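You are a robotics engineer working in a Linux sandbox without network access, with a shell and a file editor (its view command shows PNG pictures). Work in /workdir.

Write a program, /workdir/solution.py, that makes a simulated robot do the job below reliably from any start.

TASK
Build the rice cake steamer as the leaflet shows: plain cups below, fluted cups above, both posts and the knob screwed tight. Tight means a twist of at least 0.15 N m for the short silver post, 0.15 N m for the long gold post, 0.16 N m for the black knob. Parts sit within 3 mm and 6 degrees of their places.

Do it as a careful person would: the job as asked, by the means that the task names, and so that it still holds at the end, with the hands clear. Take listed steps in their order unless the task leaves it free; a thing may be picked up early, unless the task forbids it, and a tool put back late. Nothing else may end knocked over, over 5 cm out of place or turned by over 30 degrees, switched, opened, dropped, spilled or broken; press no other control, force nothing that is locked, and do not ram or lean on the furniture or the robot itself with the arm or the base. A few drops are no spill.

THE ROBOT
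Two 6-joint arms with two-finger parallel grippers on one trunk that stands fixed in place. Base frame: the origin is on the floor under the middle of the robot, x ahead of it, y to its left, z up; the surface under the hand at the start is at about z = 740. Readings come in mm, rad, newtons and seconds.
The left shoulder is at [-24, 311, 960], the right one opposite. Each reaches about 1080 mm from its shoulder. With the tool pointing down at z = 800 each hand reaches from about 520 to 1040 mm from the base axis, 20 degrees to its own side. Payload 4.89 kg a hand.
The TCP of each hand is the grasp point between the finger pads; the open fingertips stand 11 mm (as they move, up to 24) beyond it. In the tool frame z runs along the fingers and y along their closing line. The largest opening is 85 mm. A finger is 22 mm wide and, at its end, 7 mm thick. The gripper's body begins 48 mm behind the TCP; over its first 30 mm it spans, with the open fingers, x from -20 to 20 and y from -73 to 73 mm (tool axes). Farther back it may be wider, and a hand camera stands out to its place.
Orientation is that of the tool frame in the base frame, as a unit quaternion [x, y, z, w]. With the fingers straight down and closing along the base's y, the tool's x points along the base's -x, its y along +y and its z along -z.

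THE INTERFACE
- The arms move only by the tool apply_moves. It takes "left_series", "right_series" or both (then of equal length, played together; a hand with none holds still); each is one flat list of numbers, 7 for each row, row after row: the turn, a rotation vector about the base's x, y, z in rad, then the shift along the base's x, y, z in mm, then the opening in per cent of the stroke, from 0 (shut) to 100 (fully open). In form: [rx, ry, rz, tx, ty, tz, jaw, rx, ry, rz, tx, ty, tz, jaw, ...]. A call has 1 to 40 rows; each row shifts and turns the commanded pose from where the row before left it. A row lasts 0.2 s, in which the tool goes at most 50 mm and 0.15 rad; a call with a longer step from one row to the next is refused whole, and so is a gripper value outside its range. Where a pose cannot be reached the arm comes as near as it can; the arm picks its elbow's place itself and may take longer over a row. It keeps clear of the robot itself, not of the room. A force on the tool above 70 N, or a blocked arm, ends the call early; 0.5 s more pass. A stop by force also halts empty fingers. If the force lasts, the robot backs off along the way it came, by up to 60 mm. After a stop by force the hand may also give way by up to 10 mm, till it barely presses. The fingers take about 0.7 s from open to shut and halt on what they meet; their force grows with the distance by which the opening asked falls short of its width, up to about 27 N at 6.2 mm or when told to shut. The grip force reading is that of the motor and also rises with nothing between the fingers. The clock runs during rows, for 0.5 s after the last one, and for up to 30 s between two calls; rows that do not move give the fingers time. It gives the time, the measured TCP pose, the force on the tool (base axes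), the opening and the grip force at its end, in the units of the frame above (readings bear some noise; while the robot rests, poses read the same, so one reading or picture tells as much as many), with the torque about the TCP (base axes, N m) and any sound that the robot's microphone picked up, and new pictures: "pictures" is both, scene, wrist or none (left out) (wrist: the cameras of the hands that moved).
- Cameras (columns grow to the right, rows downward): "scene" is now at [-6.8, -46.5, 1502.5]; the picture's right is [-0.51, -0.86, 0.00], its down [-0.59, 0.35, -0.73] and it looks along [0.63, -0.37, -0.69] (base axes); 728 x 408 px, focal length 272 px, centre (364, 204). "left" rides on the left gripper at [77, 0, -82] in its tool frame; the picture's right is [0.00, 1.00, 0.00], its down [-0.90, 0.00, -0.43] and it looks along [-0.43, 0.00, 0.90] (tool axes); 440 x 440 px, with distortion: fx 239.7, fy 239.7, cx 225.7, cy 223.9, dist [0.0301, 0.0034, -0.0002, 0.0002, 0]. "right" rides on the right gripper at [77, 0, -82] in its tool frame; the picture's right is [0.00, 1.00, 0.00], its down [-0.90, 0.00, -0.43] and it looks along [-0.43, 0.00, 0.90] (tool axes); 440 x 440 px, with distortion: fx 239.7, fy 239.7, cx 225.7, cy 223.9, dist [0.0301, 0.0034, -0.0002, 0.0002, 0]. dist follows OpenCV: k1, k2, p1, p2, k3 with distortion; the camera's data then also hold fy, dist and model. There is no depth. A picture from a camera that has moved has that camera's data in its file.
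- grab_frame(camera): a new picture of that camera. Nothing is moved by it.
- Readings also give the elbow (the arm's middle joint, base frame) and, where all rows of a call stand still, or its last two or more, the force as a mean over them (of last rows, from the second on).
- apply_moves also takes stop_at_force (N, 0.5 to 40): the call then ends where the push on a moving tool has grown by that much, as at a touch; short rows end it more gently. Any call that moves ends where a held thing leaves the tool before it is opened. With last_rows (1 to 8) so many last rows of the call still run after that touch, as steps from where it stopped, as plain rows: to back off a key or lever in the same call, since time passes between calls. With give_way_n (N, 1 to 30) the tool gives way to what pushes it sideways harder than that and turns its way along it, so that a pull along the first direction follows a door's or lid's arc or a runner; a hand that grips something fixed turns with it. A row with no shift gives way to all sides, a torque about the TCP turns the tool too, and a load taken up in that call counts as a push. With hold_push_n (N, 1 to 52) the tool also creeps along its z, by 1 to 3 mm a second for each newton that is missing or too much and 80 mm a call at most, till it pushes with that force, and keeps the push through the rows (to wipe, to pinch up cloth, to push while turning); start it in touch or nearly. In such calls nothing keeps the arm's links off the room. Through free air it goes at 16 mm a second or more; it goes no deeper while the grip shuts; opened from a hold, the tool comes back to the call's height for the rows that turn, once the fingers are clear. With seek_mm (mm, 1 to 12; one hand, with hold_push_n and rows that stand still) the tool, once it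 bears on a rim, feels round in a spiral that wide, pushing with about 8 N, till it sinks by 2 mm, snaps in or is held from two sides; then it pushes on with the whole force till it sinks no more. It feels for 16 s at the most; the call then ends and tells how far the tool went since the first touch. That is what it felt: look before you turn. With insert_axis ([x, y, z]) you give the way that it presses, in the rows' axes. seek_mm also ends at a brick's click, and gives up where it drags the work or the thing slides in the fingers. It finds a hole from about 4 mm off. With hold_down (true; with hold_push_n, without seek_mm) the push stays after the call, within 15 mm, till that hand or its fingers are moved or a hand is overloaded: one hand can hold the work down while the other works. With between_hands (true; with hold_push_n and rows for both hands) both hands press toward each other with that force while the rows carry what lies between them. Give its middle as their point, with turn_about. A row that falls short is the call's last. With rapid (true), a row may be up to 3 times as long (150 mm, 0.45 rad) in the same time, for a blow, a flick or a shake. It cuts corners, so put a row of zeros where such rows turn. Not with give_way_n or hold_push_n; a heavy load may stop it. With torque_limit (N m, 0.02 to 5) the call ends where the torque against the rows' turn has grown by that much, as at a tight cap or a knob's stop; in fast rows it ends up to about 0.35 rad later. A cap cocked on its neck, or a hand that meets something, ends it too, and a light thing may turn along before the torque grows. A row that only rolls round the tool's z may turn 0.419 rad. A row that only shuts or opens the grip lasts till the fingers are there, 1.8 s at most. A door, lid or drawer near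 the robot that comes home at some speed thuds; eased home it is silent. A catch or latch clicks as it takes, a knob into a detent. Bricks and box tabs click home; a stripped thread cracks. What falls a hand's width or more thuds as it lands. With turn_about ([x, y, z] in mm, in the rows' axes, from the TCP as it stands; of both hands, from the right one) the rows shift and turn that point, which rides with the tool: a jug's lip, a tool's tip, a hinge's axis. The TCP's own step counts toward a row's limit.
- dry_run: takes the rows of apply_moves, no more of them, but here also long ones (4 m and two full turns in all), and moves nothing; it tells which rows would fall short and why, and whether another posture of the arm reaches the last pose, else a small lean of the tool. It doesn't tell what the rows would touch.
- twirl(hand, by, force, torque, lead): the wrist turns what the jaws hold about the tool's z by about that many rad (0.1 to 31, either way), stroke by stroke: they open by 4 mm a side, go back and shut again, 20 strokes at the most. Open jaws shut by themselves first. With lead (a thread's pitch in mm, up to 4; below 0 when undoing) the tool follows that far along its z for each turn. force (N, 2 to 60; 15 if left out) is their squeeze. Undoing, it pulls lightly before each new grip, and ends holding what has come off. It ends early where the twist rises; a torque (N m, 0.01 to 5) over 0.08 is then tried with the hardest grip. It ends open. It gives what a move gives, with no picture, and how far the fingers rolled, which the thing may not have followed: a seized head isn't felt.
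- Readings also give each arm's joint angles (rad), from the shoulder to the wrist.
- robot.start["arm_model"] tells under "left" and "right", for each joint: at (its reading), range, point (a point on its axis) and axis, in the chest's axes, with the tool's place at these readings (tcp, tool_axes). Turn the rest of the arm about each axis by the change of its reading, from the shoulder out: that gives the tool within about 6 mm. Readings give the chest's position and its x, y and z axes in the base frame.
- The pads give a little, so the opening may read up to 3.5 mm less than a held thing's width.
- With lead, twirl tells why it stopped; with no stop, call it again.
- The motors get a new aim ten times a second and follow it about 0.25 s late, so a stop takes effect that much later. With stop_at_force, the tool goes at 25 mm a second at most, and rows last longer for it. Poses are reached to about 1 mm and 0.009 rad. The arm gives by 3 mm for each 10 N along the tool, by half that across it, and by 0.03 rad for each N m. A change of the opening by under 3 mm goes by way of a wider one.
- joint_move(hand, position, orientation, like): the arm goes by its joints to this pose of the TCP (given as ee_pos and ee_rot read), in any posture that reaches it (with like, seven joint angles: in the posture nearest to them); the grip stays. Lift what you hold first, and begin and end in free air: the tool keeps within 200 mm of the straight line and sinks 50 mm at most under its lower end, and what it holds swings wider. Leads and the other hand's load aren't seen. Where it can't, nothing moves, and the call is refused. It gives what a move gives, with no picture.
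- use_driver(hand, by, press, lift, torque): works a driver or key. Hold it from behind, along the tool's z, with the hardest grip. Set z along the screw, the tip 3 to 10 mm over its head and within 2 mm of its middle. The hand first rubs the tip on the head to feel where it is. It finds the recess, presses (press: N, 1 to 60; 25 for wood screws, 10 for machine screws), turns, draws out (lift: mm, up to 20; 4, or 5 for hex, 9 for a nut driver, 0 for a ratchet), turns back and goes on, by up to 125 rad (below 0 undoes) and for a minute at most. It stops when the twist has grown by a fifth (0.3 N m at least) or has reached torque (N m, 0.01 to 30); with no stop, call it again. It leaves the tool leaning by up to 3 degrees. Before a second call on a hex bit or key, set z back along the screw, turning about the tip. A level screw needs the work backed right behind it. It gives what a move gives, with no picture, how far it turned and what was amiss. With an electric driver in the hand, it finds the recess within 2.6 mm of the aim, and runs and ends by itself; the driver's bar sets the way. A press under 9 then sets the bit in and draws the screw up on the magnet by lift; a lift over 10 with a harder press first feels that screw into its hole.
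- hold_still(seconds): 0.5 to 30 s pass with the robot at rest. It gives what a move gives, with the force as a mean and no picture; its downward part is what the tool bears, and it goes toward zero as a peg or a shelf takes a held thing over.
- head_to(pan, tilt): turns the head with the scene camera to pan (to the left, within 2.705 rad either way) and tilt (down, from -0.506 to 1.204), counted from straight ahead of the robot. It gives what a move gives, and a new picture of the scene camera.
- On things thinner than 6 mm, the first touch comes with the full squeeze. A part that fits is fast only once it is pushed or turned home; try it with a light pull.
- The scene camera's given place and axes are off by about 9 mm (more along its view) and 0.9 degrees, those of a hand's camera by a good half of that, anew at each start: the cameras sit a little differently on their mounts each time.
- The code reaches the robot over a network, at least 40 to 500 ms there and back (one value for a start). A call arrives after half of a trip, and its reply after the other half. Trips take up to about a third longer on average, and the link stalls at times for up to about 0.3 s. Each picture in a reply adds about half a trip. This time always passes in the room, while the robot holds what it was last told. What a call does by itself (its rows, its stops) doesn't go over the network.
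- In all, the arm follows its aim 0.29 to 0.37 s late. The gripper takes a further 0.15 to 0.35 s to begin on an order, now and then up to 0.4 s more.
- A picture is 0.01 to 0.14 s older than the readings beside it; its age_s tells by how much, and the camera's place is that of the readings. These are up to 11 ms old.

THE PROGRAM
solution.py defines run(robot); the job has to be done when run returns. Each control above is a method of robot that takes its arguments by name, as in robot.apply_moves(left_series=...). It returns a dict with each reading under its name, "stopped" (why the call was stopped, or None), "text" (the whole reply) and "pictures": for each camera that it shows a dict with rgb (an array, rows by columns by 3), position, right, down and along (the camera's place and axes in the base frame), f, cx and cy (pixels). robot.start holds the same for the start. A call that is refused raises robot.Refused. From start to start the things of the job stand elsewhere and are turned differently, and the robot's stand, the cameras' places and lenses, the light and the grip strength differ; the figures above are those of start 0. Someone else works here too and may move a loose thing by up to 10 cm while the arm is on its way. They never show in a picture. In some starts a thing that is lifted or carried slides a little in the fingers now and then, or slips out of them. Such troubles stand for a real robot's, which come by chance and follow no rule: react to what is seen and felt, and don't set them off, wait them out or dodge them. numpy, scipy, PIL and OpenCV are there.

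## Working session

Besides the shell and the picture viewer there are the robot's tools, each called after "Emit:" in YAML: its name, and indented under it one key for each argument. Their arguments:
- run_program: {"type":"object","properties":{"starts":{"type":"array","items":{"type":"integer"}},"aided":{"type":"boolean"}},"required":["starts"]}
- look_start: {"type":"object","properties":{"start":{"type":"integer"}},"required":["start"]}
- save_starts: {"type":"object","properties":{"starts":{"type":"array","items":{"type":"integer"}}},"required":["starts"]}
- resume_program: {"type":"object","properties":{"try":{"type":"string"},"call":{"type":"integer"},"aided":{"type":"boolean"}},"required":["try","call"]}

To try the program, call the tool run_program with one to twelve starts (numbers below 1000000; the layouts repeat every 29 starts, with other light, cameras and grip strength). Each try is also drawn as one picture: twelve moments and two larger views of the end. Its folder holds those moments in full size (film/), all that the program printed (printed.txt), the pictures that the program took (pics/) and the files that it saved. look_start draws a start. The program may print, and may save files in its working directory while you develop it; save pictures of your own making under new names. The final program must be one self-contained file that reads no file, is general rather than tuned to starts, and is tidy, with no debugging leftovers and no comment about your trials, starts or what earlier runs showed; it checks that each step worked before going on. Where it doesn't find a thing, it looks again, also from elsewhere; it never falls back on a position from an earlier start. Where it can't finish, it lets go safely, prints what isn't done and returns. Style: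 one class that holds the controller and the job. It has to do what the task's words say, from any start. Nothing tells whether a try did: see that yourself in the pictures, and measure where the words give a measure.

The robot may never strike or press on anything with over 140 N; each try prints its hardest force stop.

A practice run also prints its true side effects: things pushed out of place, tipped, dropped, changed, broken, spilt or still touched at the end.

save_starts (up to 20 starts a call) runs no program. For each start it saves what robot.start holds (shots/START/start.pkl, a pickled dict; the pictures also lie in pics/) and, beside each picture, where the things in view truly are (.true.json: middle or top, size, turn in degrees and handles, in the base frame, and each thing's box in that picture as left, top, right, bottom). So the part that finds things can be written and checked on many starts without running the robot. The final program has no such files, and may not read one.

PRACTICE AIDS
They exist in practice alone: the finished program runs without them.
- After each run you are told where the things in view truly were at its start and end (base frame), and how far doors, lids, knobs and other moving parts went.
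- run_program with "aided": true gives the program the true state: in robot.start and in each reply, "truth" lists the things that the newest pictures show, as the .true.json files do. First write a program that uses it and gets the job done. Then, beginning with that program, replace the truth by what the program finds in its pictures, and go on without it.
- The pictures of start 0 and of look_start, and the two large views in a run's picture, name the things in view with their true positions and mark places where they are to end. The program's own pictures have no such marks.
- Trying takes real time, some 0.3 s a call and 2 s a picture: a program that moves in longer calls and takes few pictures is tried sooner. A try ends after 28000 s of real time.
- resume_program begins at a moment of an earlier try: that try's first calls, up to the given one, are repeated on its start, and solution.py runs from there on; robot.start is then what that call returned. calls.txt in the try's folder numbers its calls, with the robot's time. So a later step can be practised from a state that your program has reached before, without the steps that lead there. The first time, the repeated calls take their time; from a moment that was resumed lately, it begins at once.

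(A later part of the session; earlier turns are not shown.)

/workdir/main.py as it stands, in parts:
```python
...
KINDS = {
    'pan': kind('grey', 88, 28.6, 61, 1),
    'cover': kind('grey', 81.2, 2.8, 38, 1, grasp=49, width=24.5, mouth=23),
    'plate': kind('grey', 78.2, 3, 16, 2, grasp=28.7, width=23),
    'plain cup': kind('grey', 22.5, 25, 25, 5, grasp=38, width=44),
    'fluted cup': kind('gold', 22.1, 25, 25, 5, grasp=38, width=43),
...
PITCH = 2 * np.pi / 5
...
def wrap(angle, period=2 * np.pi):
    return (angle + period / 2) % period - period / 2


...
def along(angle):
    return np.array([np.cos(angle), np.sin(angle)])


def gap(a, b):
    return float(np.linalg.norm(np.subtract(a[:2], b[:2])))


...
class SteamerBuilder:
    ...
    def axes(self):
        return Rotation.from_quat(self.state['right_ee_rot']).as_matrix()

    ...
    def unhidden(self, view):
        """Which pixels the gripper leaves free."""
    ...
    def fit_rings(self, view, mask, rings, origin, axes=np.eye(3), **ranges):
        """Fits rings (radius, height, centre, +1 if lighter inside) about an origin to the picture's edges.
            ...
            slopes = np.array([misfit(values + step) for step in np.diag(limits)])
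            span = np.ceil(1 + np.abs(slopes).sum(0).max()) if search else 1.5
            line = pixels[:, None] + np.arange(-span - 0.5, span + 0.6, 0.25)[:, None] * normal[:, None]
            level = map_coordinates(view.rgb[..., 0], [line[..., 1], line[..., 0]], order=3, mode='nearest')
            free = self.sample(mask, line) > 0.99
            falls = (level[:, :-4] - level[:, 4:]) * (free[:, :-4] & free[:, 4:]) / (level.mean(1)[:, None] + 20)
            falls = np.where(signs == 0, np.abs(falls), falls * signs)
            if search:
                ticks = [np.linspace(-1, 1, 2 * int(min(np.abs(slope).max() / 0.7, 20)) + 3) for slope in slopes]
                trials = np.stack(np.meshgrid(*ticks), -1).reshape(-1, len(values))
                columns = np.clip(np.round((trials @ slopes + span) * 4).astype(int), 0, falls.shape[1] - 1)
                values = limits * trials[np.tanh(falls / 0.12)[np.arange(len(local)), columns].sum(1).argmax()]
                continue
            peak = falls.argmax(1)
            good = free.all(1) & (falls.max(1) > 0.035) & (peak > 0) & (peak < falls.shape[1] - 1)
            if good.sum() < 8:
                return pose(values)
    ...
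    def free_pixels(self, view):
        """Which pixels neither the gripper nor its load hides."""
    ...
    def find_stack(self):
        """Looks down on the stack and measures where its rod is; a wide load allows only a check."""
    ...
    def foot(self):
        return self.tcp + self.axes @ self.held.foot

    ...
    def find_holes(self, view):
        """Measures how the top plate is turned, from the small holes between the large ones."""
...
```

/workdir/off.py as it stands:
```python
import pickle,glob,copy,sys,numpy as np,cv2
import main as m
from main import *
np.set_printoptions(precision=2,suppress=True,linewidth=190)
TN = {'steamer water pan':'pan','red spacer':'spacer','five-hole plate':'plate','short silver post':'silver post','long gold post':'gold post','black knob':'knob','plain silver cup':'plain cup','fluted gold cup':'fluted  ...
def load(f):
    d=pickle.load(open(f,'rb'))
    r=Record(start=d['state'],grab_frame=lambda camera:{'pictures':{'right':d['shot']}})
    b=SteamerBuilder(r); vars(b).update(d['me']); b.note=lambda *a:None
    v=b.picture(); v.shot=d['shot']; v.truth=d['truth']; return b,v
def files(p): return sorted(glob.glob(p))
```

```bash
cd /workdir; cut -c1-130 runs/017_start9/log.txt | sed 's/, 0.0,/,/'
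```

```text
look     t=3.7 err=[ 1.8 -1.   0.9] rot=[ 0.   0.  -1.1] q=[-0.33, 0.599, 1.121, 1.721, 1.571, 0.222] 
over     t=8.2 err=[-0.5 -0.6  0.9] rot=[ 0.4 -4.5 -2.2] q=[-0.391, 0.456, 1.344, 1.803, 1.569, 1.662] 
down     t=9.8 err=[-0.7 -0.2  0.5] rot=[ 0.4 -4.5 -2.2] q=[-0.391, 0.546, 1.504, 2.054, 1.569, 1.662] 
still    t=10.7 err=[-0.7 -0.2  0.6] rot=[ 0.4 -4.5 -2.2] q=[-0.391, 0.546, 1.504, 2.054, 1.569, 1.662] 
still    t=11.5 err=[-0.7 -0.2  0.5] rot=[ 0.4 -4.5 -2.2] q=[-0.391, 0.546, 1.504, 2.054, 1.569, 1.662] 
d12      t=13.0 err=[-0.2 -0.4  0.7] rot=[ 0.4 -4.5 -2.2] q=[-0.391, 0.56, 1.515, 2.079, 1.569, 1.662] 
d12      t=14.5 err=[-0.2 -0.4 -0.8] rot=[ 0.4 -4.5 -2.2] q=[-0.391, 0.576, 1.527, 2.108, 1.569, 1.662] 
fix      t=15.5 err=[-0.1  0.1 -0.7] rot=[ 0.4 -4.5 -2.2] q=[-0.389, 0.578, 1.527, 2.107, 1.569, 1.663] 
still    t=16.4 err=[ 0.1  0.3 -0.8] rot=[ 0.4 -4.5 -2.2] q=[-0.389, 0.578, 1.527, 2.107, 1.569, 1.663] 
guard    t=17.8 err=[ 0.7  0.1 -0.9] rot=[ 0.4 -4.5 -2.2] q=[-0.389, 0.586, 1.531, 2.121, 1.569, 1.663] 
guard    t=19.3 err=[-0.2 -0.5  0.6] rot=[ 0.4 -4.5 -2.2] q=[-0.391, 0.59, 1.538, 2.129, 1.569, 1.662] 
guard    t=20.7 err=[ 0.2  0.2 -0. ] rot=[ 0.4 -4.5 -2.2] q=[-0.389, 0.599, 1.541, 2.143, 1.569, 1.663] 
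look     t=25.2 err=[-0.8  1.1  0.2] rot=[-1.1 -3.8  1.4] q=[-0.328, 0.592, 1.136, 1.73, 1.571, 0.22] 
over     t=28.5 err=[-0.2 -1.   0.9] rot=[ 0.1 -5.7  4.7] q=[-0.243, 0.482, 1.304, 1.792, 1.569, 1.304] 
down     t=30.1 err=[-2.6 -0.2  0.1] rot=[ 1.4 -1.4  4.7] q=[-0.243, 0.567, 1.47, 2.039, 1.569, 1.304] 
still    t=31.0 err=[-2.5 -0.2  0.3] rot=[ 1.4 -1.4  4.7] q=[-0.243, 0.567, 1.47, 2.039, 1.569, 1.304] 
still    t=31.8 err=[-2.5 -0.3  0.3] rot=[ 1.4 -1.4  4.7] q=[-0.243, 0.567, 1.47, 2.039, 1.569, 1.304] 
d12      t=33.3 err=[-1.3 -0.5  1.1] rot=[ 1.4 -1.4  4.7] q=[-0.243, 0.583, 1.477, 2.059, 1.569, 1.304] 
d12      t=34.8 err=[-1.1 -0.3  0.4] rot=[ 1.4 -1.4  4.7] q=[-0.243, 0.597, 1.489, 2.087, 1.569, 1.306] 
fix      t=35.8 err=[-1.6  0.2  0.6] rot=[ 1.4 -1.4  4.7] q=[-0.241, 0.599, 1.487, 2.086, 1.569, 1.306] 
still    t=36.7 err=[-0.5  0.5  0.6] rot=[ 1.4 -1.4  4.7] q=[-0.241, 0.599, 1.487, 2.086, 1.569, 1.306] 
guard    t=38.1 err=[1.2 0.7 1.5] rot=[ 1.4 -1.4  4.7] q=[-0.239, 0.607, 1.485, 2.094, 1.569, 1.307] 
guard    t=39.6 err=[1.  0.6 1.1] rot=[ 1.4 -1.4  4.7] q=[-0.239, 0.614, 1.491, 2.107, 1.569, 1.307] 
guard    t=41.0 err=[1.1 0.6 0.1] rot=[ 1.4 -1.4  4.7] q=[-0.239, 0.625, 1.497, 2.122, 1.569, 1.307] 
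look     t=44.3 err=[0.4 0.3 0.8] rot=[ 0.   0.  -1.1] q=[-0.33, 0.595, 1.126, 1.723, 1.571, 0.222] 
over     t=46.4 err=[0.  0.7 0.3] rot=[-1.  -1.7  2.8] q=[-0.361, 0.579, 1.154, 1.735, 1.571, 0.686] 
down     t=48.0 err=[-0.3 -0.1 -0.1] rot=[ 1.7 -1.   2.8] q=[-0.361, 0.656, 1.321, 1.979, 1.571, 0.684] 
still    t=48.9 err=[-0.3 -0.1  0.1] rot=[-1.  -1.7  2.8] q=[-0.361, 0.656, 1.321, 1.979, 1.571, 0.684] 
still    t=49.7 err=[-0.4 -0.1  0.1] rot=[-1.  -1.7  2.8] q=[-0.361, 0.656, 1.321, 1.979, 1.571, 0.684] 
d12      t=51.2 err=[-0.9  0.5 -0.5] rot=[ 1.7 -1.   2.8] q=[-0.361, 0.667, 1.337, 2.005, 1.571, 0.686] 
d12      t=52.6 err=[-0.1 -0.2  1.5] rot=[-1.  -1.7  2.8] q=[-0.361, 0.679, 1.344, 2.026, 1.571, 0.686] 
fix      t=53.7 err=[-0.1 -0.4  1.6] rot=[-1.  -1.7  2.8] q=[-0.361, 0.679, 1.344, 2.026, 1.571, 0.686] 
still    t=54.5 err=[-0.2 -0.2  1.6] rot=[-1.  -1.7  2.8] q=[-0.361, 0.679, 1.344, 2.026, 1.571, 0.686] 
guard    t=56.0 err=[-0.2 -0.1  0.9] rot=[ 1.7 -1.   2.8] q=[-0.361, 0.686, 1.351, 2.039, 1.571, 0.686] 
guard    t=57.5 err=[-0.1 -0.1 -0.4] rot=[-1.  -1.7  2.8] q=[-0.361, 0.695, 1.358, 2.053, 1.571, 0.686] 
guard    t=58.9 err=[-0.8 -0.9  0.6] rot=[-1.  -1.7  2.8] q=[-0.363, 0.698, 1.363, 2.065, 1.571, 0.684] 
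look     t=61.0 err=[-2.6  1.9 -1.8] rot=[-5.8  1.6  1.4] q=[-0.326, 0.588, 1.145, 1.733, 1.576, 0.222] 
over     t=62.6 err=[-0.2 -3.  -0.3] rot=[-4.4 -0.8  1.4] q=[-0.297, 0.387, 1.447, 1.836, 1.576, 0.251] 
down     t=64.3 err=[ 0.4 -3.4  2.1] rot=[-3.8  1.1  1.4] q=[-0.297, 0.485, 1.597, 2.084, 1.576, 0.251] 
still    t=65.1 err=[ 0.4 -3.4  2.3] rot=[-3.8  1.1  1.4] q=[-0.297, 0.485, 1.597, 2.082, 1.576, 0.251] 
still    t=66.0 err=[ 0.4 -3.4  2.2] rot=[-3.8  1.1  1.4] q=[-0.297, 0.485, 1.597, 2.082, 1.576, 0.251] 
d12      t=67.4 err=[ 0.2 -2.1  1.1] rot=[-3.8  1.1  1.4] q=[-0.295, 0.499, 1.613, 2.114, 1.576, 0.253] 
d12      t=68.9 err=[-0.4 -1.   0.3] rot=[-3.8  1.1  1.4] q=[-0.293, 0.515, 1.627, 2.143, 1.576, 0.255] 
fix      t=70.0 err=[-1.5 -1.6  0.2] rot=[-3.8  1.1  1.4] q=[-0.293, 0.513, 1.63, 2.143, 1.576, 0.255] 
still    t=70.8 err=[-1.2 -0.6  0.2] rot=[-3.8  1.1  1.4] q=[-0.293, 0.513, 1.63, 2.143, 1.576, 0.255] 
guard    t=72.3 err=[-0.4  0.3  0. ] rot=[-3.8  1.1  1.4] q=[-0.291, 0.522, 1.634, 2.157, 1.576, 0.257] 
guard    t=73.7 err=[ 0.1 -0.4  0.7] rot=[-3.8  1.1  1.4] q=[-0.291, 0.531, 1.635, 2.168, 1.576, 0.257] 
guard    t=75.2 err=[ 0.3 -0.3  1.4] rot=[-3.8  1.1  1.4] q=[-0.291, 0.538, 1.641, 2.178, 1.576, 0.255] 
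look     t=77.2 err=[ 0.3 -0.6  0.1] rot=[-3.8  1.1  1.4] q=[-0.328, 0.597, 1.127, 1.724, 1.576, 0.22] 
over     t=79.3 err=[-0.  -0.9  0.4] rot=[-1.8  6.  -4. ] q=[-0.295, 0.635, 1.061, 1.691, 1.574, -0.241] 
down     t=81.0 err=[ 0.7 -0.3 -0.8] rot=[-1.8  6.  -4. ] q=[-0.293, 0.707, 1.232, 1.936, 1.574, -0.239] 
still    t=81.8 err=[ 0.7 -0.4 -0.7] rot=[-1.8  6.  -4. ] q=[-0.293, 0.707, 1.232, 1.936, 1.574, -0.239] 
still    t=82.7 err=[ 0.7 -0.4 -0.8] rot=[-1.8  6.  -4. ] q=[-0.293, 0.707, 1.232, 1.936, 1.574, -0.239] 
d12      t=84.2 err=[ 0.5 -0.2  0.1] rot=[-1.8  6.  -4. ] q=[-0.293, 0.717, 1.246, 1.958, 1.574, -0.239] 
d12      t=85.6 err=[-0.   0.2 -0.1] rot=[-1.8  6.  -4. ] q=[-0.293, 0.728, 1.26, 1.984, 1.574, -0.239] 
fix      t=86.7 err=[ 0.1 -0.9 -0.2] rot=[-1.8  6.  -4. ] q=[-0.295, 0.728, 1.258, 1.983, 1.574, -0.241] 
still    t=87.5 err=[ 0.2 -1.1 -0.2] rot=[-1.8  6.  -4. ] q=[-0.295, 0.728, 1.258, 1.983, 1.574, -0.241] 
guard    t=89.0 err=[ 0.9 -0.4 -0.4] rot=[-1.8  6.  -4. ] q=[-0.293, 0.737, 1.262, 1.995, 1.574, -0.239] 
guard    t=90.4 err=[0.5 0.9 1.8] rot=[-1.8  6.  -4. ] q=[-0.293, 0.74, 1.269, 2.004, 1.574, -0.237] 
guard    t=91.9 err=[ 0.7 -1.   1. ] rot=[-1.8  6.  -4. ] q=[-0.295, 0.747, 1.272, 2.016, 1.574, -0.239] 
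look     t=94.0 err=[-0.6  1.6  0.3] rot=[ 1.4 -2.5 -3. ] q=[-0.328, 0.592, 1.134, 1.728, 1.569, 0.225] 
over     t=97.2 err=[-0.5 -0.6  1.4] rot=[-5.9 -1.3 -4.2] q=[-0.368, 0.394, 1.433, 1.829, 1.576, -0.815] 
down     t=98.9 err=[-1.  -1.5  0.8] rot=[-5.9 -1.3 -4.2] q=[-0.37, 0.49, 1.592, 2.086, 1.574, -0.817] 
still    t=99.7 err=[-1.  -1.4  1. ] rot=[-5.9 -1.3 -4.2] q=[-0.37, 0.49, 1.592, 2.086, 1.574, -0.817] 
still    t=100.6 err=[-1.  -1.4  1. ] rot=[-5.9 -1.3 -4.2] q=[-0.37, 0.49, 1.592, 2.086, 1.574, -0.817] 
d12      t=102.0 err=[-0.6 -1.2  0.4] rot=[-5.9 -1.3 -4.2] q=[-0.368, 0.506, 1.604, 2.114, 1.574, -0.817] 
d12      t=103.5 err=[ 0.9 -1.   0.5] rot=[-5.9 -1.3 -4.2] q=[-0.368, 0.524, 1.611, 2.136, 1.574, -0.815] 
fix      t=104.5 err=[ 0.  -0.8  0.7] rot=[-5.9 -1.3 -4.2] q=[-0.367, 0.52, 1.618, 2.14, 1.574, -0.815] 
still    t=105.4 err=[-0.8  0.2  0.6] rot=[-5.9 -1.3 -4.2] q=[-0.367, 0.52, 1.618, 2.14, 1.574, -0.815] 
guard    t=106.9 err=[-0.8  0.1  0.2] rot=[-5.9 -1.3 -4.2] q=[-0.367, 0.529, 1.623, 2.154, 1.574, -0.815] 
guard    t=108.3 err=[-0.2  0.9  1. ] rot=[-5.9 -1.3 -4.2] q=[-0.367, 0.536, 1.627, 2.164, 1.574, -0.813] 
guard    t=109.8 err=[-0.5  0.9  0.8] rot=[-5.9 -1.3 -4.2] q=[-0.367, 0.545, 1.632, 2.18, 1.574, -0.813] 
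look     t=113.0 err=[-0.2  0.8  1.1] rot=[-3.8  1.1  3.3] q=[-0.328, 0.593, 1.129, 1.723, 1.574, 0.22] 
over     t=117.5 err=[ 0.8 -0.4  0.2] rot=[-0.9  1.8  3.2] q=[-0.243, 0.569, 1.171, 1.738, 1.573, -1.196] 
down     t=119.2 err=[ 0.8 -0.3 -0.8] rot=[-0.9  1.8  3.2] q=[-0.243, 0.648, 1.337, 1.984, 1.573, -1.196] 
still    t=120.0 err=[ 0.8 -0.3 -0.6] rot=[-0.9  1.8  3.2] q=[-0.243, 0.648, 1.337, 1.984, 1.573, -1.196] 
still    t=120.8 err=[ 0.8 -0.3 -0.6] rot=[-0.9  1.8  3.2] q=[-0.243, 0.648, 1.337, 1.984, 1.573, -1.196] 
d12      t=122.3 err=[ 0.8 -0.2  0.8] rot=[-0.9  1.8  3.2] q=[-0.243, 0.658, 1.349, 2.005, 1.573, -1.196] 
d12      t=123.8 err=[ 0.3 -1.2 -0.7] rot=[-0.9  1.8  3.2] q=[-0.244, 0.67, 1.363, 2.033, 1.573, -1.196] 
fix      t=124.8 err=[-0.2 -0.4  0. ] rot=[-0.9  1.8  3.2] q=[-0.241, 0.667, 1.368, 2.035, 1.573, -1.194] 
still    t=125.7 err=[-0.4  0.8  0.1] rot=[-0.9  1.8  3.2] q=[-0.241, 0.667, 1.368, 2.035, 1.573, -1.194] 
guard    t=127.1 err=[-0.1  1.8 -0.1] rot=[-0.9  1.8  3.2] q=[-0.241, 0.675, 1.372, 2.047, 1.573, -1.192] 
guard    t=128.6 err=[-0.8  0.7  0.9] rot=[-0.9  1.8  3.2] q=[-0.241, 0.681, 1.379, 2.058, 1.573, -1.194] 
guard    t=130.1 err=[-0.6  2.1  0.2] rot=[-0.9  1.8  3.2] q=[-0.239, 0.686, 1.384, 2.07, 1.573, -1.192] 
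```

```bash
cd /workdir && for r in runs/016_start9 runs/015_start0 runs/014_start0; do echo $r; python3 - $r <<'E'
from off import *
last=None
for f in files(sys.argv[1]+'/v*.pkl'):
    d=pickle.load(open(f,'rb'))
    if 'find_stack' not in f and 'thread' not in f: continue
    T={}
    for t in d['truth']:
        n=TN.get(t['name'])
        if n=='pan': T['pan']=t['yaw']
        if n=='plate' and t['centre'][2] in (779,780,781): T['p1']=t['yaw']
        if n=='plate' and t['centre'][2] in (829,830,831): T['p2']=t['yaw']
    if 'p1' in T and 'p2' in T: T['rel']=wrap(T['p2']-T['p1'],72)
    if T!=last: print(f.split('/')[-1][1:-4],T,end=' | ')
    last=T
print()
E
done; ls; python3 - <<'E'
import json,glob,numpy as np
from off import TN
rows=[]
for d in sorted(glob.glob('shots/*'),key=lambda s:int(s.split('/')[-1])):
    seen={}
    for f in glob.glob(d+'/pics/*.true.json'):
        j=json.load(open(f)); j=j if isinstance(j,list) else j.get('things',j)
        for t in j:
            if t['name'] in TN: seen[(t['name'],*t['centre'])]=1
    P=[(TN[k[0]],(k[1]-k[2])/2**.5,(k[1]+k[2])/2**.5,np.hypot(k[1]-60,k[2]+420)) for k in seen]
    print(d,len(P),'edge',[(p[0],int(p[1])) for p in P if p[1]<622],'far',[(p[0],int(p[1]),int(p[2]),int(p[3])) for p in P if p[3]>900])
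E
```

```text
runs/016_start9
0045_find_stack {'pan': -134.0} | 0075_thread_on {'pan': -134.0, 'p1': 125.0} | 0134_find_stack {'pan': -135.0, 'p1': 122.0} | 0161_find_stack {'pan': -136.0, 'p1': 122.0} | 0226_find_stack {'pan': -137.0, 'p1': 121.0} | 0290_thread_on {'pan': -137.0, 'p2': -167.0, 'p1': 121.0, 'rel': 0.0} | 0345_find_stack {'pan': -138.0, 'p2': -171.0, 'p1': 120.0, 'rel': -3.0} | 0373_find_stack {'pan': -139.0, 'p2': -172.0, 'p1': 119.0, 'rel': -3.0} | 0428_find_stack {'pan': -138.0, 'p2': -172.0, 'p1': 119.0, 'rel': -3.0} | 0474_thread_on {'pan': -139.0, 'p2': -172.0, 'p1': 119.0, 'rel': -3.0} | 
runs/015_start0
0033_find_stack {'pan': -135.0} | 0040_thread_on {'pan': -134.0} | 0059_thread_on {'pan': -133.0, 'p1': -144.0} | 0076_thread_on {'pan': -133.0, 'p1': -145.0} | 0122_find_stack {'pan': -131.0, 'p1': -143.0} | 0158_find_stack {'pan': -130.0, 'p1': -143.0} | 0194_find_stack {'pan': -131.0, 'p1': -143.0} | 0218_thread_on {'pan': -131.0, 'p1': -143.0, 'p2': 145.0, 'rel': 0.0} | 0281_find_stack {'pan': -129.0, 'p1': -142.0, 'p2': 143.0, 'rel': -3.0} | 0378_thread_on {'pan': -128.0, 'p1': -141.0, 'p2': 144.0, 'rel': -3.0} | 
runs/014_start0
0036_find_stack {'pan': -135.0} | 0063_thread_on {'pan': -135.0, 'p1': -144.0} | 0077_find_stack {'pan': -135.0, 'p1': -145.0} | 0086_thread_on {'pan': -134.0, 'p1': -144.0} | 0152_find_stack {'pan': -136.0, 'p1': 84.0} | 0202_find_stack {'pan': -136.0, 'p1': 85.0} | 0229_find_stack {'pan': -136.0, 'p1': 84.0} | 0254_find_stack {'pan': -136.0, 'p1': 83.0} | 0278_find_stack {'pan': -135.0, 'p1': 81.0} | 
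base.py
cal.py
circ.py
col.py
collect.py
crops.py
dev.py
exp1.py
hist.py
lay.py
main.py
mont.py
mounts.pkl
off.py
ov.py
pics
runs
short.sh
shots
show.py
solution.py
start0
tcal.py
tdet.py
vis.py
vt.py
shots/0 16 edge [] far []
shots/1 16 edge [] far [('spacer', 922, 569, 1009)]
shots/2 16 edge [] far []
shots/3 16 edge [('plain cup', 605)] far []
shots/4 16 edge [] far [('plate', 965, 523, 998)]
shots/5 16 edge [] far []
shots/6 16 edge [] far []
shots/7 16 edge [] far []
shots/8 16 edge [] far []
shots/9 16 edge [] far [('spacer', 936, 499, 962)]
shots/10 16 edge [] far [('plate', 898, 510, 947)]
shots/11 16 edge [] far []
shots/12 16 edge [] far []
shots/13 16 edge [] far []
shots/14 16 edge [] far []
shots/15 16 edge [] far []
shots/16 16 edge [] far []
shots/17 16 edge [] far []
shots/18 16 edge [] far []
shots/19 16 edge [] far [('silver post', 854, 574, 976)]
shots/20 16 edge [] far [('silver post', 992, 556, 1041)]
shots/21 16 edge [] far []
shots/22 16 edge [] far []
shots/23 16 edge [] far []
shots/24 16 edge [] far []
shots/25 16 edge [] far []
shots/26 16 edge [] far []
shots/27 16 edge [] far []
shots/28 16 edge [] far []
```

```bash
cd /workdir && cat > tcups.py <<'E'
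from off import *
rows=[]
for f in sum([files(r+'/v*find_stack.pkl') for r in sys.argv[1:]],[]):
    b,v=load(f)
    if not b.tiers or b.rod_top<b.tiers[-1]+60 or (b.held and 'cup' not in b.held.name) or b.disc.radius==81.2: continue
    if not hasattr(b.disc,'radius'): continue
    mask=b.free_pixels(v)
    fr=b.fit_rings(v,mask,[(b.disc.radius,b.disc.face,(0,0),1)],np.append(b.axis,b.table),x=9,y=9,grow=.7); b.axis=fr.origin[:2]
    b.find_holes(v); out=[]
    name='plain cup' if len(b.tiers)==1 else 'fluted cup'
    for k in range(5):
        xy=b.axis+52*along(b.holes+k*PITCH); top=b.table+b.tiers[-1]
        T=[t for t in v.truth if TN.get(t['name'])==name and gap(t['centre'],xy)<12 and abs(t['centre'][2]-top)<12]
        h=b.fit_rings(v,mask,[(19.1,0,(0,0),-1)],np.append(xy,top),x=1.5,y=1.5)
        c=b.fit_rings(v,mask,[(KINDS[name].radius,12.5,(0,0),0)],np.append(xy,top),x=5,y=5)
        out.append(f"{'t%02d'%T[0]['tilt'] if T else '---'} h{h.support:.2f} c{c.support:.2f}/{gap(c.origin,xy):.1f}")
    print(f[5:-15],' | '.join(out))
E
python3 tcups.py runs/016_start9 runs/016_start4 runs/016_start3
```

```text
016_start9/v0134 --- h1.00 c0.35/2.9 | --- h1.00 c0.33/6.8 | --- h1.00 c0.28/4.9 | --- h1.00 c0.32/6.2 | --- h1.00 c0.33/2.4
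016_start9/v0144 --- h1.00 c0.39/3.4 | --- h1.00 c0.35/6.3 | --- h1.00 c0.29/4.8 | --- h1.00 c0.25/4.4 | --- h1.00 c0.35/5.5
016_start9/v0161 t00 h0.49 c0.72/0.5 | --- h1.00 c0.32/6.5 | --- h1.00 c0.31/5.0 | --- h1.00 c0.28/4.4 | --- h1.00 c0.38/3.0
016_start9/v0183 t00 h0.57 c0.73/0.6 | --- h1.00 c0.33/6.3 | --- h1.00 c0.31/4.9 | --- h1.00 c0.26/4.4 | --- h1.00 c0.35/2.8
016_start9/v0200 t00 h0.56 c0.76/0.5 | t00 h0.53 c0.60/1.2 | --- h1.00 c0.31/4.8 | --- h1.00 c0.26/4.5 | --- h1.00 c0.35/2.9
016_start9/v0226 t00 h0.58 c0.65/0.6 | t00 h0.53 c0.67/0.5 | t01 h0.58 c0.85/0.8 | --- h1.00 c0.26/4.2 | --- h1.00 c0.36/5.6
016_start9/v0243 t00 h0.56 c0.72/0.6 | t00 h0.47 c0.69/0.6 | t01 h0.56 c0.81/0.9 | t01 h0.60 c0.76/0.9 | --- h1.00 c0.38/5.5
016_start9/v0252 t00 h0.51 c0.83/0.4 | t00 h0.39 c0.65/1.6 | t01 h0.51 c0.83/0.6 | t01 h0.56 c0.65/0.9 | t00 h0.58 c0.74/1.4
016_start9/v0345 --- h0.97 c0.38/1.9 | --- h0.96 c0.33/1.6 | --- h0.97 c0.31/3.5 | --- h0.88 c0.35/2.1 | --- h0.96 c0.38/3.4
016_start9/v0355 --- h0.99 c0.36/1.0 | --- h0.90 c0.38/4.1 | --- h0.99 c0.32/3.5 | --- h0.89 c0.36/2.1 | --- h0.97 c0.36/3.7
016_start9/v0373 t06 h0.54 c0.67/0.8 | --- h0.93 c0.33/1.4 | --- h0.97 c0.32/3.4 | --- h0.86 c0.36/2.1 | --- h0.99 c0.38/3.7
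016_start9/v0390 t06 h0.56 c0.67/0.7 | t00 h0.51 c0.68/1.6 | --- h1.00 c0.32/3.5 | --- h0.88 c0.33/2.0 | --- h0.99 c0.36/3.6
016_start9/v0407 t06 h0.60 c0.68/0.7 | t00 h0.61 c0.62/1.5 | t01 h0.51 c0.72/0.6 | --- h0.89 c0.36/2.1 | --- h0.97 c0.38/3.8
016_start9/v0428 t06 h0.54 c0.69/0.7 | t00 h0.49 c0.68/1.6 | t01 h0.50 c0.62/0.7 | t03 h0.53 c0.71/0.6 | --- h0.96 c0.35/3.7
016_start9/v0437 t06 h0.50 c0.68/0.8 | t00 h0.58 c0.64/1.3 | t01 h0.54 c0.65/0.6 | t03 h0.43 c0.74/1.2 | t01 h0.62 c0.64/1.5
016_start4/v0126 --- h1.00 c0.38/5.4 | --- h1.00 c0.35/5.2 | --- h1.00 c0.28/3.1 | --- h1.00 c0.35/5.5 | --- h1.00 c0.38/4.4
016_start4/v0136 --- h1.00 c0.35/5.5 | --- h1.00 c0.35/5.0 | --- h1.00 c0.29/4.9 | --- h1.00 c0.35/5.3 | --- h1.00 c0.36/4.7
016_start4/v0153 t00 h0.56 c0.81/1.1 | --- h1.00 c0.35/5.0 | --- h1.00 c0.32/3.2 | --- h1.00 c0.36/5.7 | --- h1.00 c0.34/4.8
016_start4/v0170 t00 h0.53 c0.75/1.2 | t00 h0.60 c0.82/0.7 | --- h1.00 c0.28/3.0 | --- h1.00 c0.35/5.3 | --- h1.00 c0.37/4.7
016_start4/v0187 t00 h0.56 c0.78/1.1 | t00 h0.68 c0.86/0.7 | t02 h0.50 c0.69/0.4 | --- h1.00 c0.36/5.3 | --- h1.00 c0.35/4.7
016_start4/v0204 t00 h0.49 c0.71/1.1 | t00 h0.68 c0.79/0.6 | t02 h0.50 c0.69/0.4 | t01 h0.58 c0.56/0.3 | --- h1.00 c0.35/4.7
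016_start4/v0213 t00 h0.50 c0.85/1.0 | t00 h0.67 c0.81/0.5 | t02 h0.56 c0.72/0.4 | t01 h0.58 c0.67/0.3 | t00 h0.49 c0.71/1.2
016_start3/v0110 --- h1.00 c0.33/4.8 | --- h1.00 c0.29/5.7 | --- h1.00 c0.29/5.6 | --- h1.00 c0.32/6.3 | --- h1.00 c0.35/5.4
016_start3/v0120 --- h1.00 c0.35/3.9 | --- h1.00 c0.29/5.1 | --- h1.00 c0.31/3.6 | --- h1.00 c0.32/6.0 | --- h1.00 c0.31/3.4
016_start3/v0137 t00 h0.62 c0.58/0.9 | --- h1.00 c0.35/1.2 | --- h1.00 c0.28/3.5 | --- h1.00 c0.33/6.2 | --- h1.00 c0.29/4.1
016_start3/v0154 t00 h0.61 c0.65/0.7 | t01 h0.61 c0.71/0.7 | --- h1.00 c0.29/3.6 | --- h1.00 c0.33/6.0 | --- h1.00 c0.28/4.1
016_start3/v0171 t00 h0.61 c0.71/0.4 | t01 h0.69 c0.78/0.9 | t00 h0.64 c1.00/0.9 | --- h1.00 c0.33/6.1 | --- h1.00 c0.29/4.4
```

```bash
cd /workdir && python3 - <<'E'
from off import *
ims=[]
for f in ['runs/016_start9/v0200*','runs/016_start9/v0252*','runs/016_start9/v0437*','runs/016_start4/v0213*','runs/016_start3/v0171*',files('runs/015_start3/v*find_stack*')[-1]]:
    d=pickle.load(open(files(f)[0],'rb')); im=d['shot']['rgb'][::-1,::-1,::-1]
    ims.append(cv2.resize(im[180:420,100:340],None,fx=2.5,fy=2.5,interpolation=cv2.INTER_CUBIC))
cv2.imwrite('/tmp/m.png',np.vstack([np.hstack(ims[:3]),np.hstack(ims[3:])]))
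E
```

```text
(no output)
```

View /tmp/m.png

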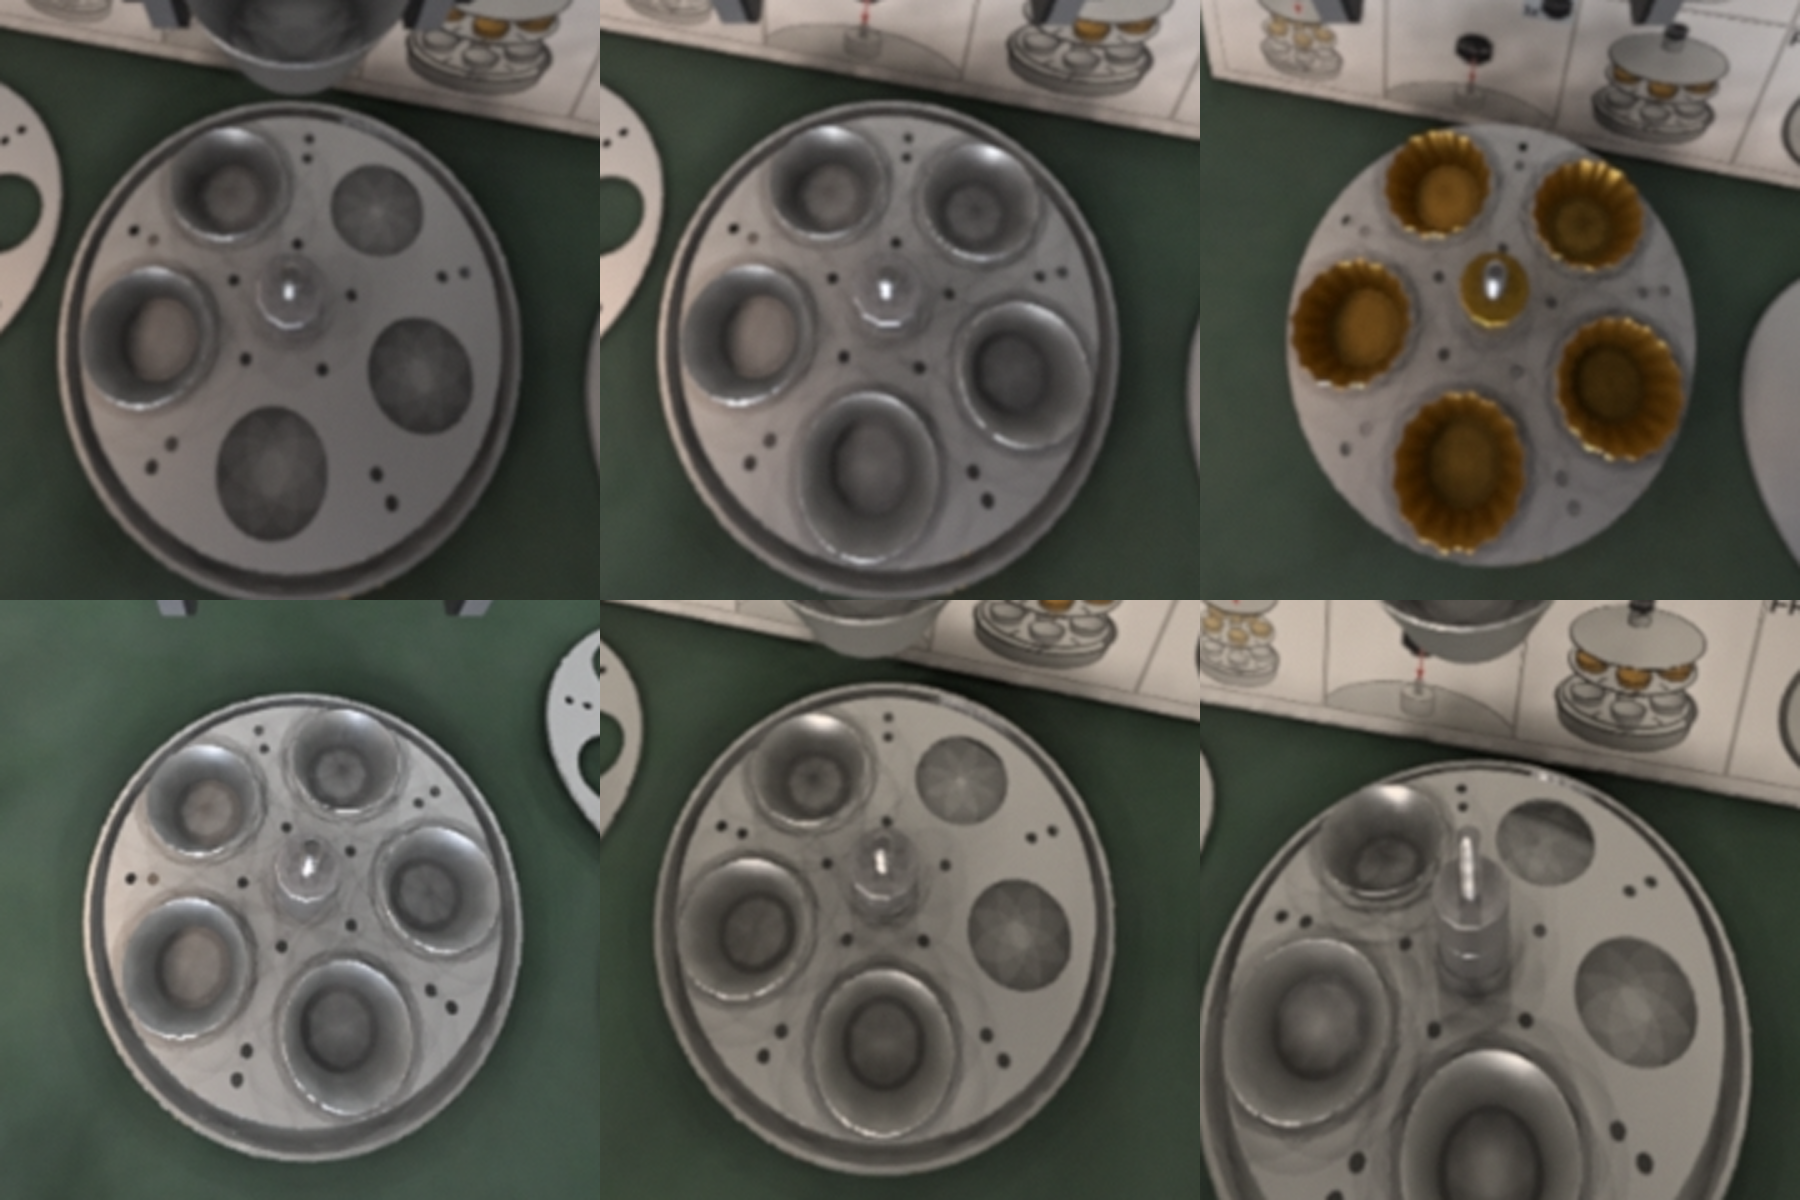

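```bash
cd /workdir && python3 - <<'E'
from off import *
ims=[]
L=['9/v0161','9/v0158','9/v0163','9/v0355','9/v0373','4/v0153','4/v0155','4/v0158','3/v0137','9/v0352','9/v0045','9/v0089','9/v0304','9/v0285','9/v0447']
for f in L:
    d=pickle.load(open(files('runs/016_start'+f+'*')[0],'rb')); im=d['shot']['rgb'][::-1,::-1,::-1]
    im=cv2.resize(im[95:245,140:290],None,fx=2.5,fy=2.5,interpolation=cv2.INTER_CUBIC); cv2.putText(im,f,(3,14),0,0.5,(0,255,255),1); ims.append(im)
cv2.imwrite('/tmp/m.png',np.vstack([np.hstack(ims[i:i+5]) for i in (0,5,10)]))
E
```

```text
(no output)
```

View /tmp/m.png

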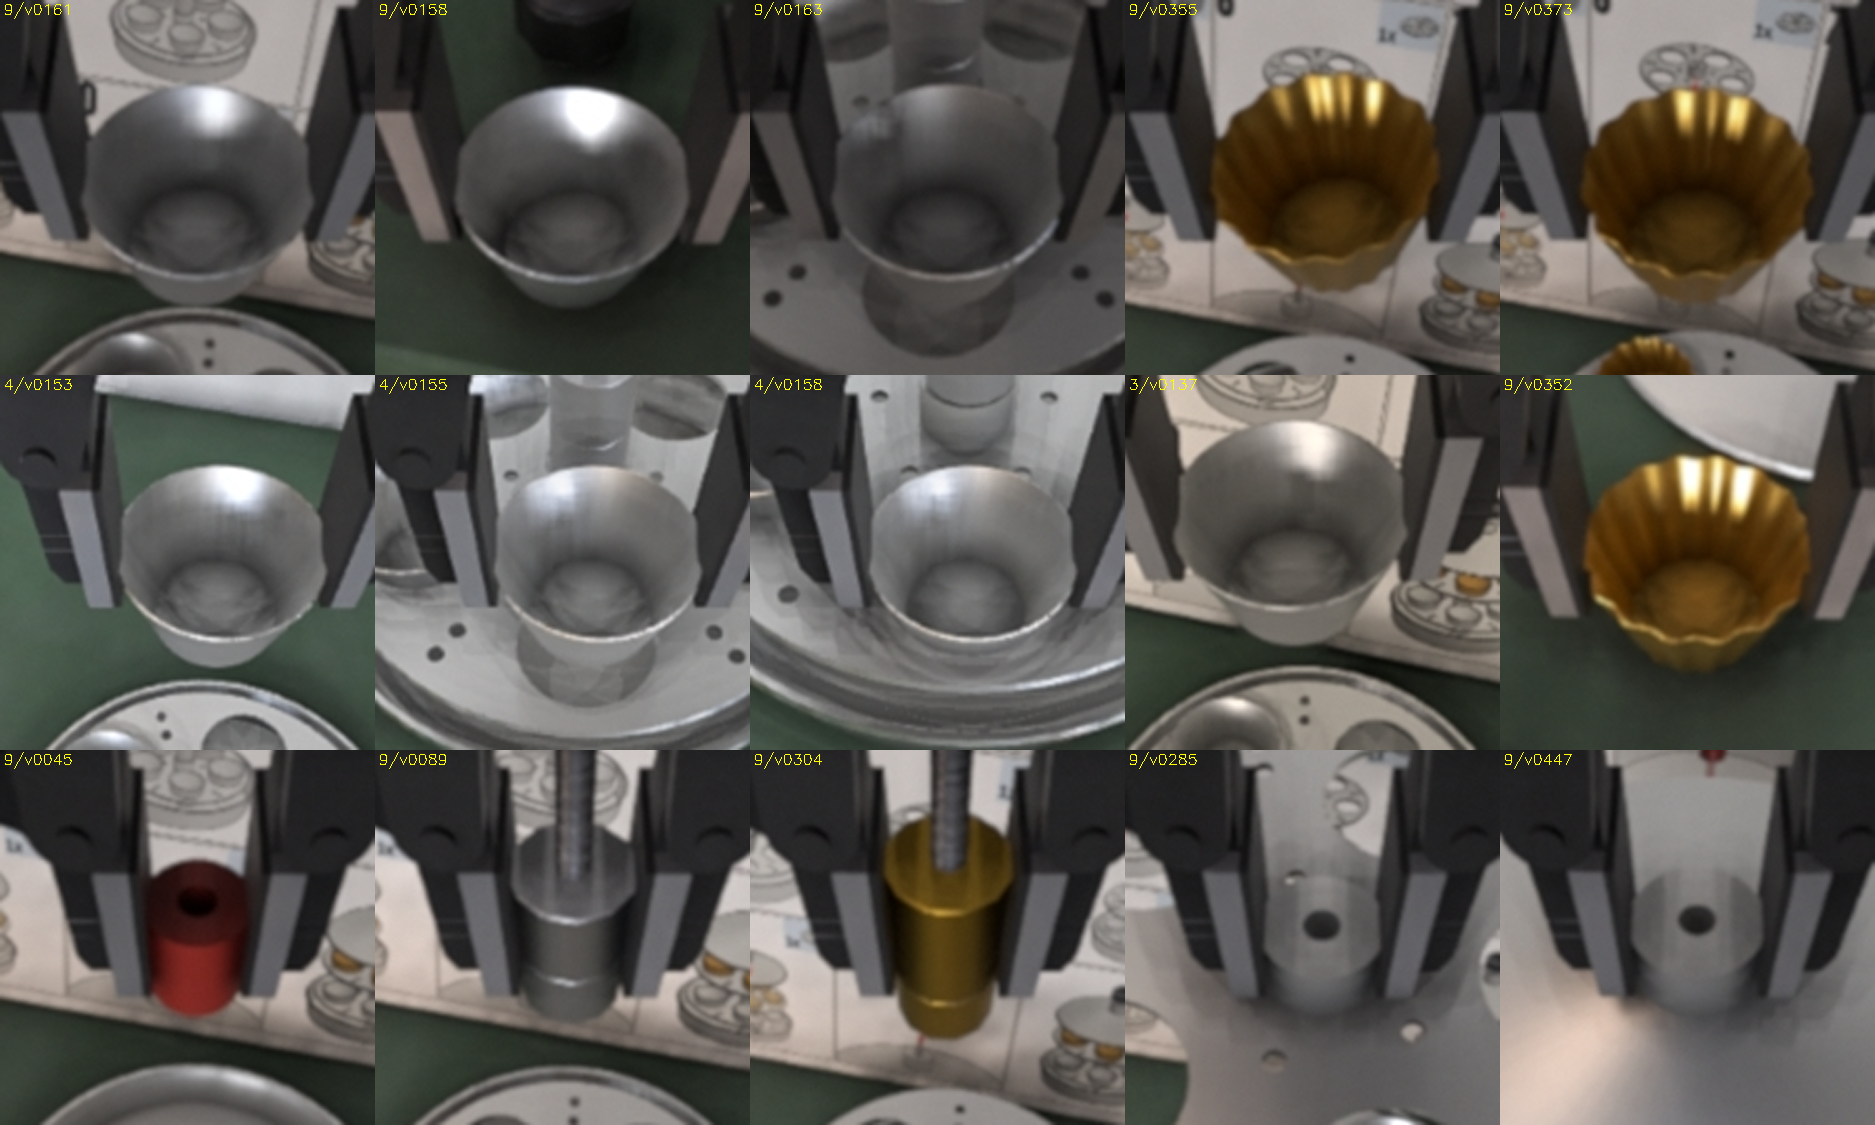

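```bash
cd /workdir && cat > thand.py <<'E'
from off import *
import time
def rings(name):
    s=KINDS[name]
    if 'cup' in name: return [(s.radius-.3,25,(0,0),0),(FOOT,0,(0,0),0)]
    if name in('plate','cover'): return [(s.radius,s.face,(0,0),0),(3.5,s.top,(0,0),-1)]
    return [(s.radius,s.face,(0,0),0),(s.radius-(name!='spacer'),0,(0,0),0)]
FOOT=float(sys.argv[1])
for f in sum([files(r+'/v*find_stack.pkl') for r in sys.argv[3:]],[]):
    b,v=load(f)
    if not b.held or sys.argv[2] not in b.held.name: continue
    name=b.held.name; s=KINDS[name]
    if s.colour in('gold','red'): v.rgb=v.rgb[...,::-1].copy()
    T=min([t for t in v.truth if TN.get(t['name'])==name],key=lambda t:np.linalg.norm(t['centre']-b.tcp))
    ax=v.axes@np.diag([1,-1,-1]); piv=s.face
    R=[(r,h-piv,c,g) for r,h,c,g in rings(name)]
    o=b.foot()+ax[:,2]*piv; t0=time.time()
    r=b.fit_rings(v,b.unhidden(v),R,o,ax,x=2,z=4,tilt_x=.13,tilt_y=.13)
    cen=r.origin+r.axes[:,2]*(s.top/2-piv)
    print(f[5:-15],name,'sup %.2f'%r.support,'d',ax.T@(r.origin-o),'tilt',np.degrees(Rotation.from_matrix(ax.T@r.axes).as_rotvec()[:2]),'true',T['tilt'],'err',ax.T@(cen-T['centre']),'%.1fs'%(time.time()-t0))
E
sed -i 's/2 \* int(min(np.abs(slope).max() \/ 0.7, 20)) + 3/2 * int(min(np.abs(slope).max() \/ 0.7, 20 if len(ranges) < 4 else 5)) + 3/' main.py
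python3 thand.py 15 cup runs/016_start9 runs/016_start4 runs/016_start3
```

```text
016_start9/v0144 plain cup sup 0.73 d [ 0.57 -0.    1.51] tilt [-0.22 -2.36] true 0 err [1.27 0.35 1.06] 0.4s
016_start9/v0161 plain cup sup 0.68 d [0.77 0.   2.7 ] tilt [ 0.5 -2.7] true 0 err [1.21 0.34 1.15] 0.3s
016_start9/v0183 plain cup sup 0.73 d [ 0.81 -0.    1.71] tilt [ 0.17 -2.53] true 1 err [ 0.97 -0.02  1.76] 0.3s
016_start9/v0200 plain cup sup 0.74 d [ 0.75 -0.    1.6 ] tilt [ 0.44 -2.57] true 1 err [1.26 0.11 1.05] 0.3s
016_start9/v0226 plain cup sup 0.73 d [0.46 0.   1.6 ] tilt [ 0.07 -2.62] true 0 err [ 1.4  -0.15  1.56] 0.3s
016_start9/v0243 plain cup sup 0.69 d [0.46 0.   1.64] tilt [-0.23 -2.35] true 0 err [ 1.11 -0.54  1.69] 0.3s
016_start9/v0355 fluted cup sup 0.68 d [-0.26 -0.    2.47] tilt [ 7.74 -2.11] true 7 err [-0.1  -0.06 -0.87] 0.2s
016_start9/v0373 fluted cup sup 0.70 d [-0.86  0.   -0.73] tilt [-0.78 -1.58] true 1 err [-0.61  0.03 -1.29] 0.3s
016_start9/v0390 fluted cup sup 0.75 d [-0.43 -0.    0.06] tilt [ 0.3  -1.65] true 0 err [0.22 0.09 0.11] 0.2s
016_start9/v0407 fluted cup sup 0.71 d [-0.73 -0.    0.24] tilt [ 0.72 -2.19] true 1 err [ 0.08 -0.15  0.2 ] 0.3s
016_start9/v0428 fluted cup sup 0.65 d [-0.72  0.    0.43] tilt [ 0.84 -2.12] true 0 err [-0.26 -0.41 -0.12] 0.2s
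016_start4/v0136 plain cup sup 0.76 d [0.73 0.   2.41] tilt [-1.65 -2.2 ] true 0 err [ 1.14 -0.86  1.99] 0.3s
016_start4/v0153 plain cup sup 0.80 d [0.94 0.   2.42] tilt [-0.96 -1.91] true 0 err [ 1.12 -0.69  1.3 ] 0.3s
016_start4/v0170 plain cup sup 0.79 d [1.04 0.   2.25] tilt [-0.76 -1.74] true 0 err [ 1.37 -0.03  1.32] 0.3s
016_start4/v0187 plain cup sup 0.79 d [ 0.57 -0.    2.28] tilt [-1.41 -2.24] true 0 err [1.32 0.07 1.86] 0.2s
016_start4/v0204 plain cup sup 0.81 d [0.39 0.   2.21] tilt [-0.95 -2.1 ] true 1 err [ 1.59 -0.35  1.79] 0.2s
016_start3/v0120 plain cup sup 0.71 d [0.29 0.   1.53] tilt [-1.1  -2.45] true 1 err [ 1.48 -0.43 -0.39] 0.3s
016_start3/v0137 plain cup sup 0.71 d [0.5  0.   1.85] tilt [ 0.12 -2.3 ] true 1 err [1.09 0.14 0.43] 0.3s
016_start3/v0154 plain cup sup 0.69 d [0.75 0.   1.51] tilt [ 0.03 -2.07] true 0 err [ 0.24  0.18 -0.01] 0.2s
016_start3/v0171 plain cup sup 0.70 d [0.43 0.   1.43] tilt [-0.15 -2.22] true 0 err [1.33 0.12 0.71] 0.2s
```

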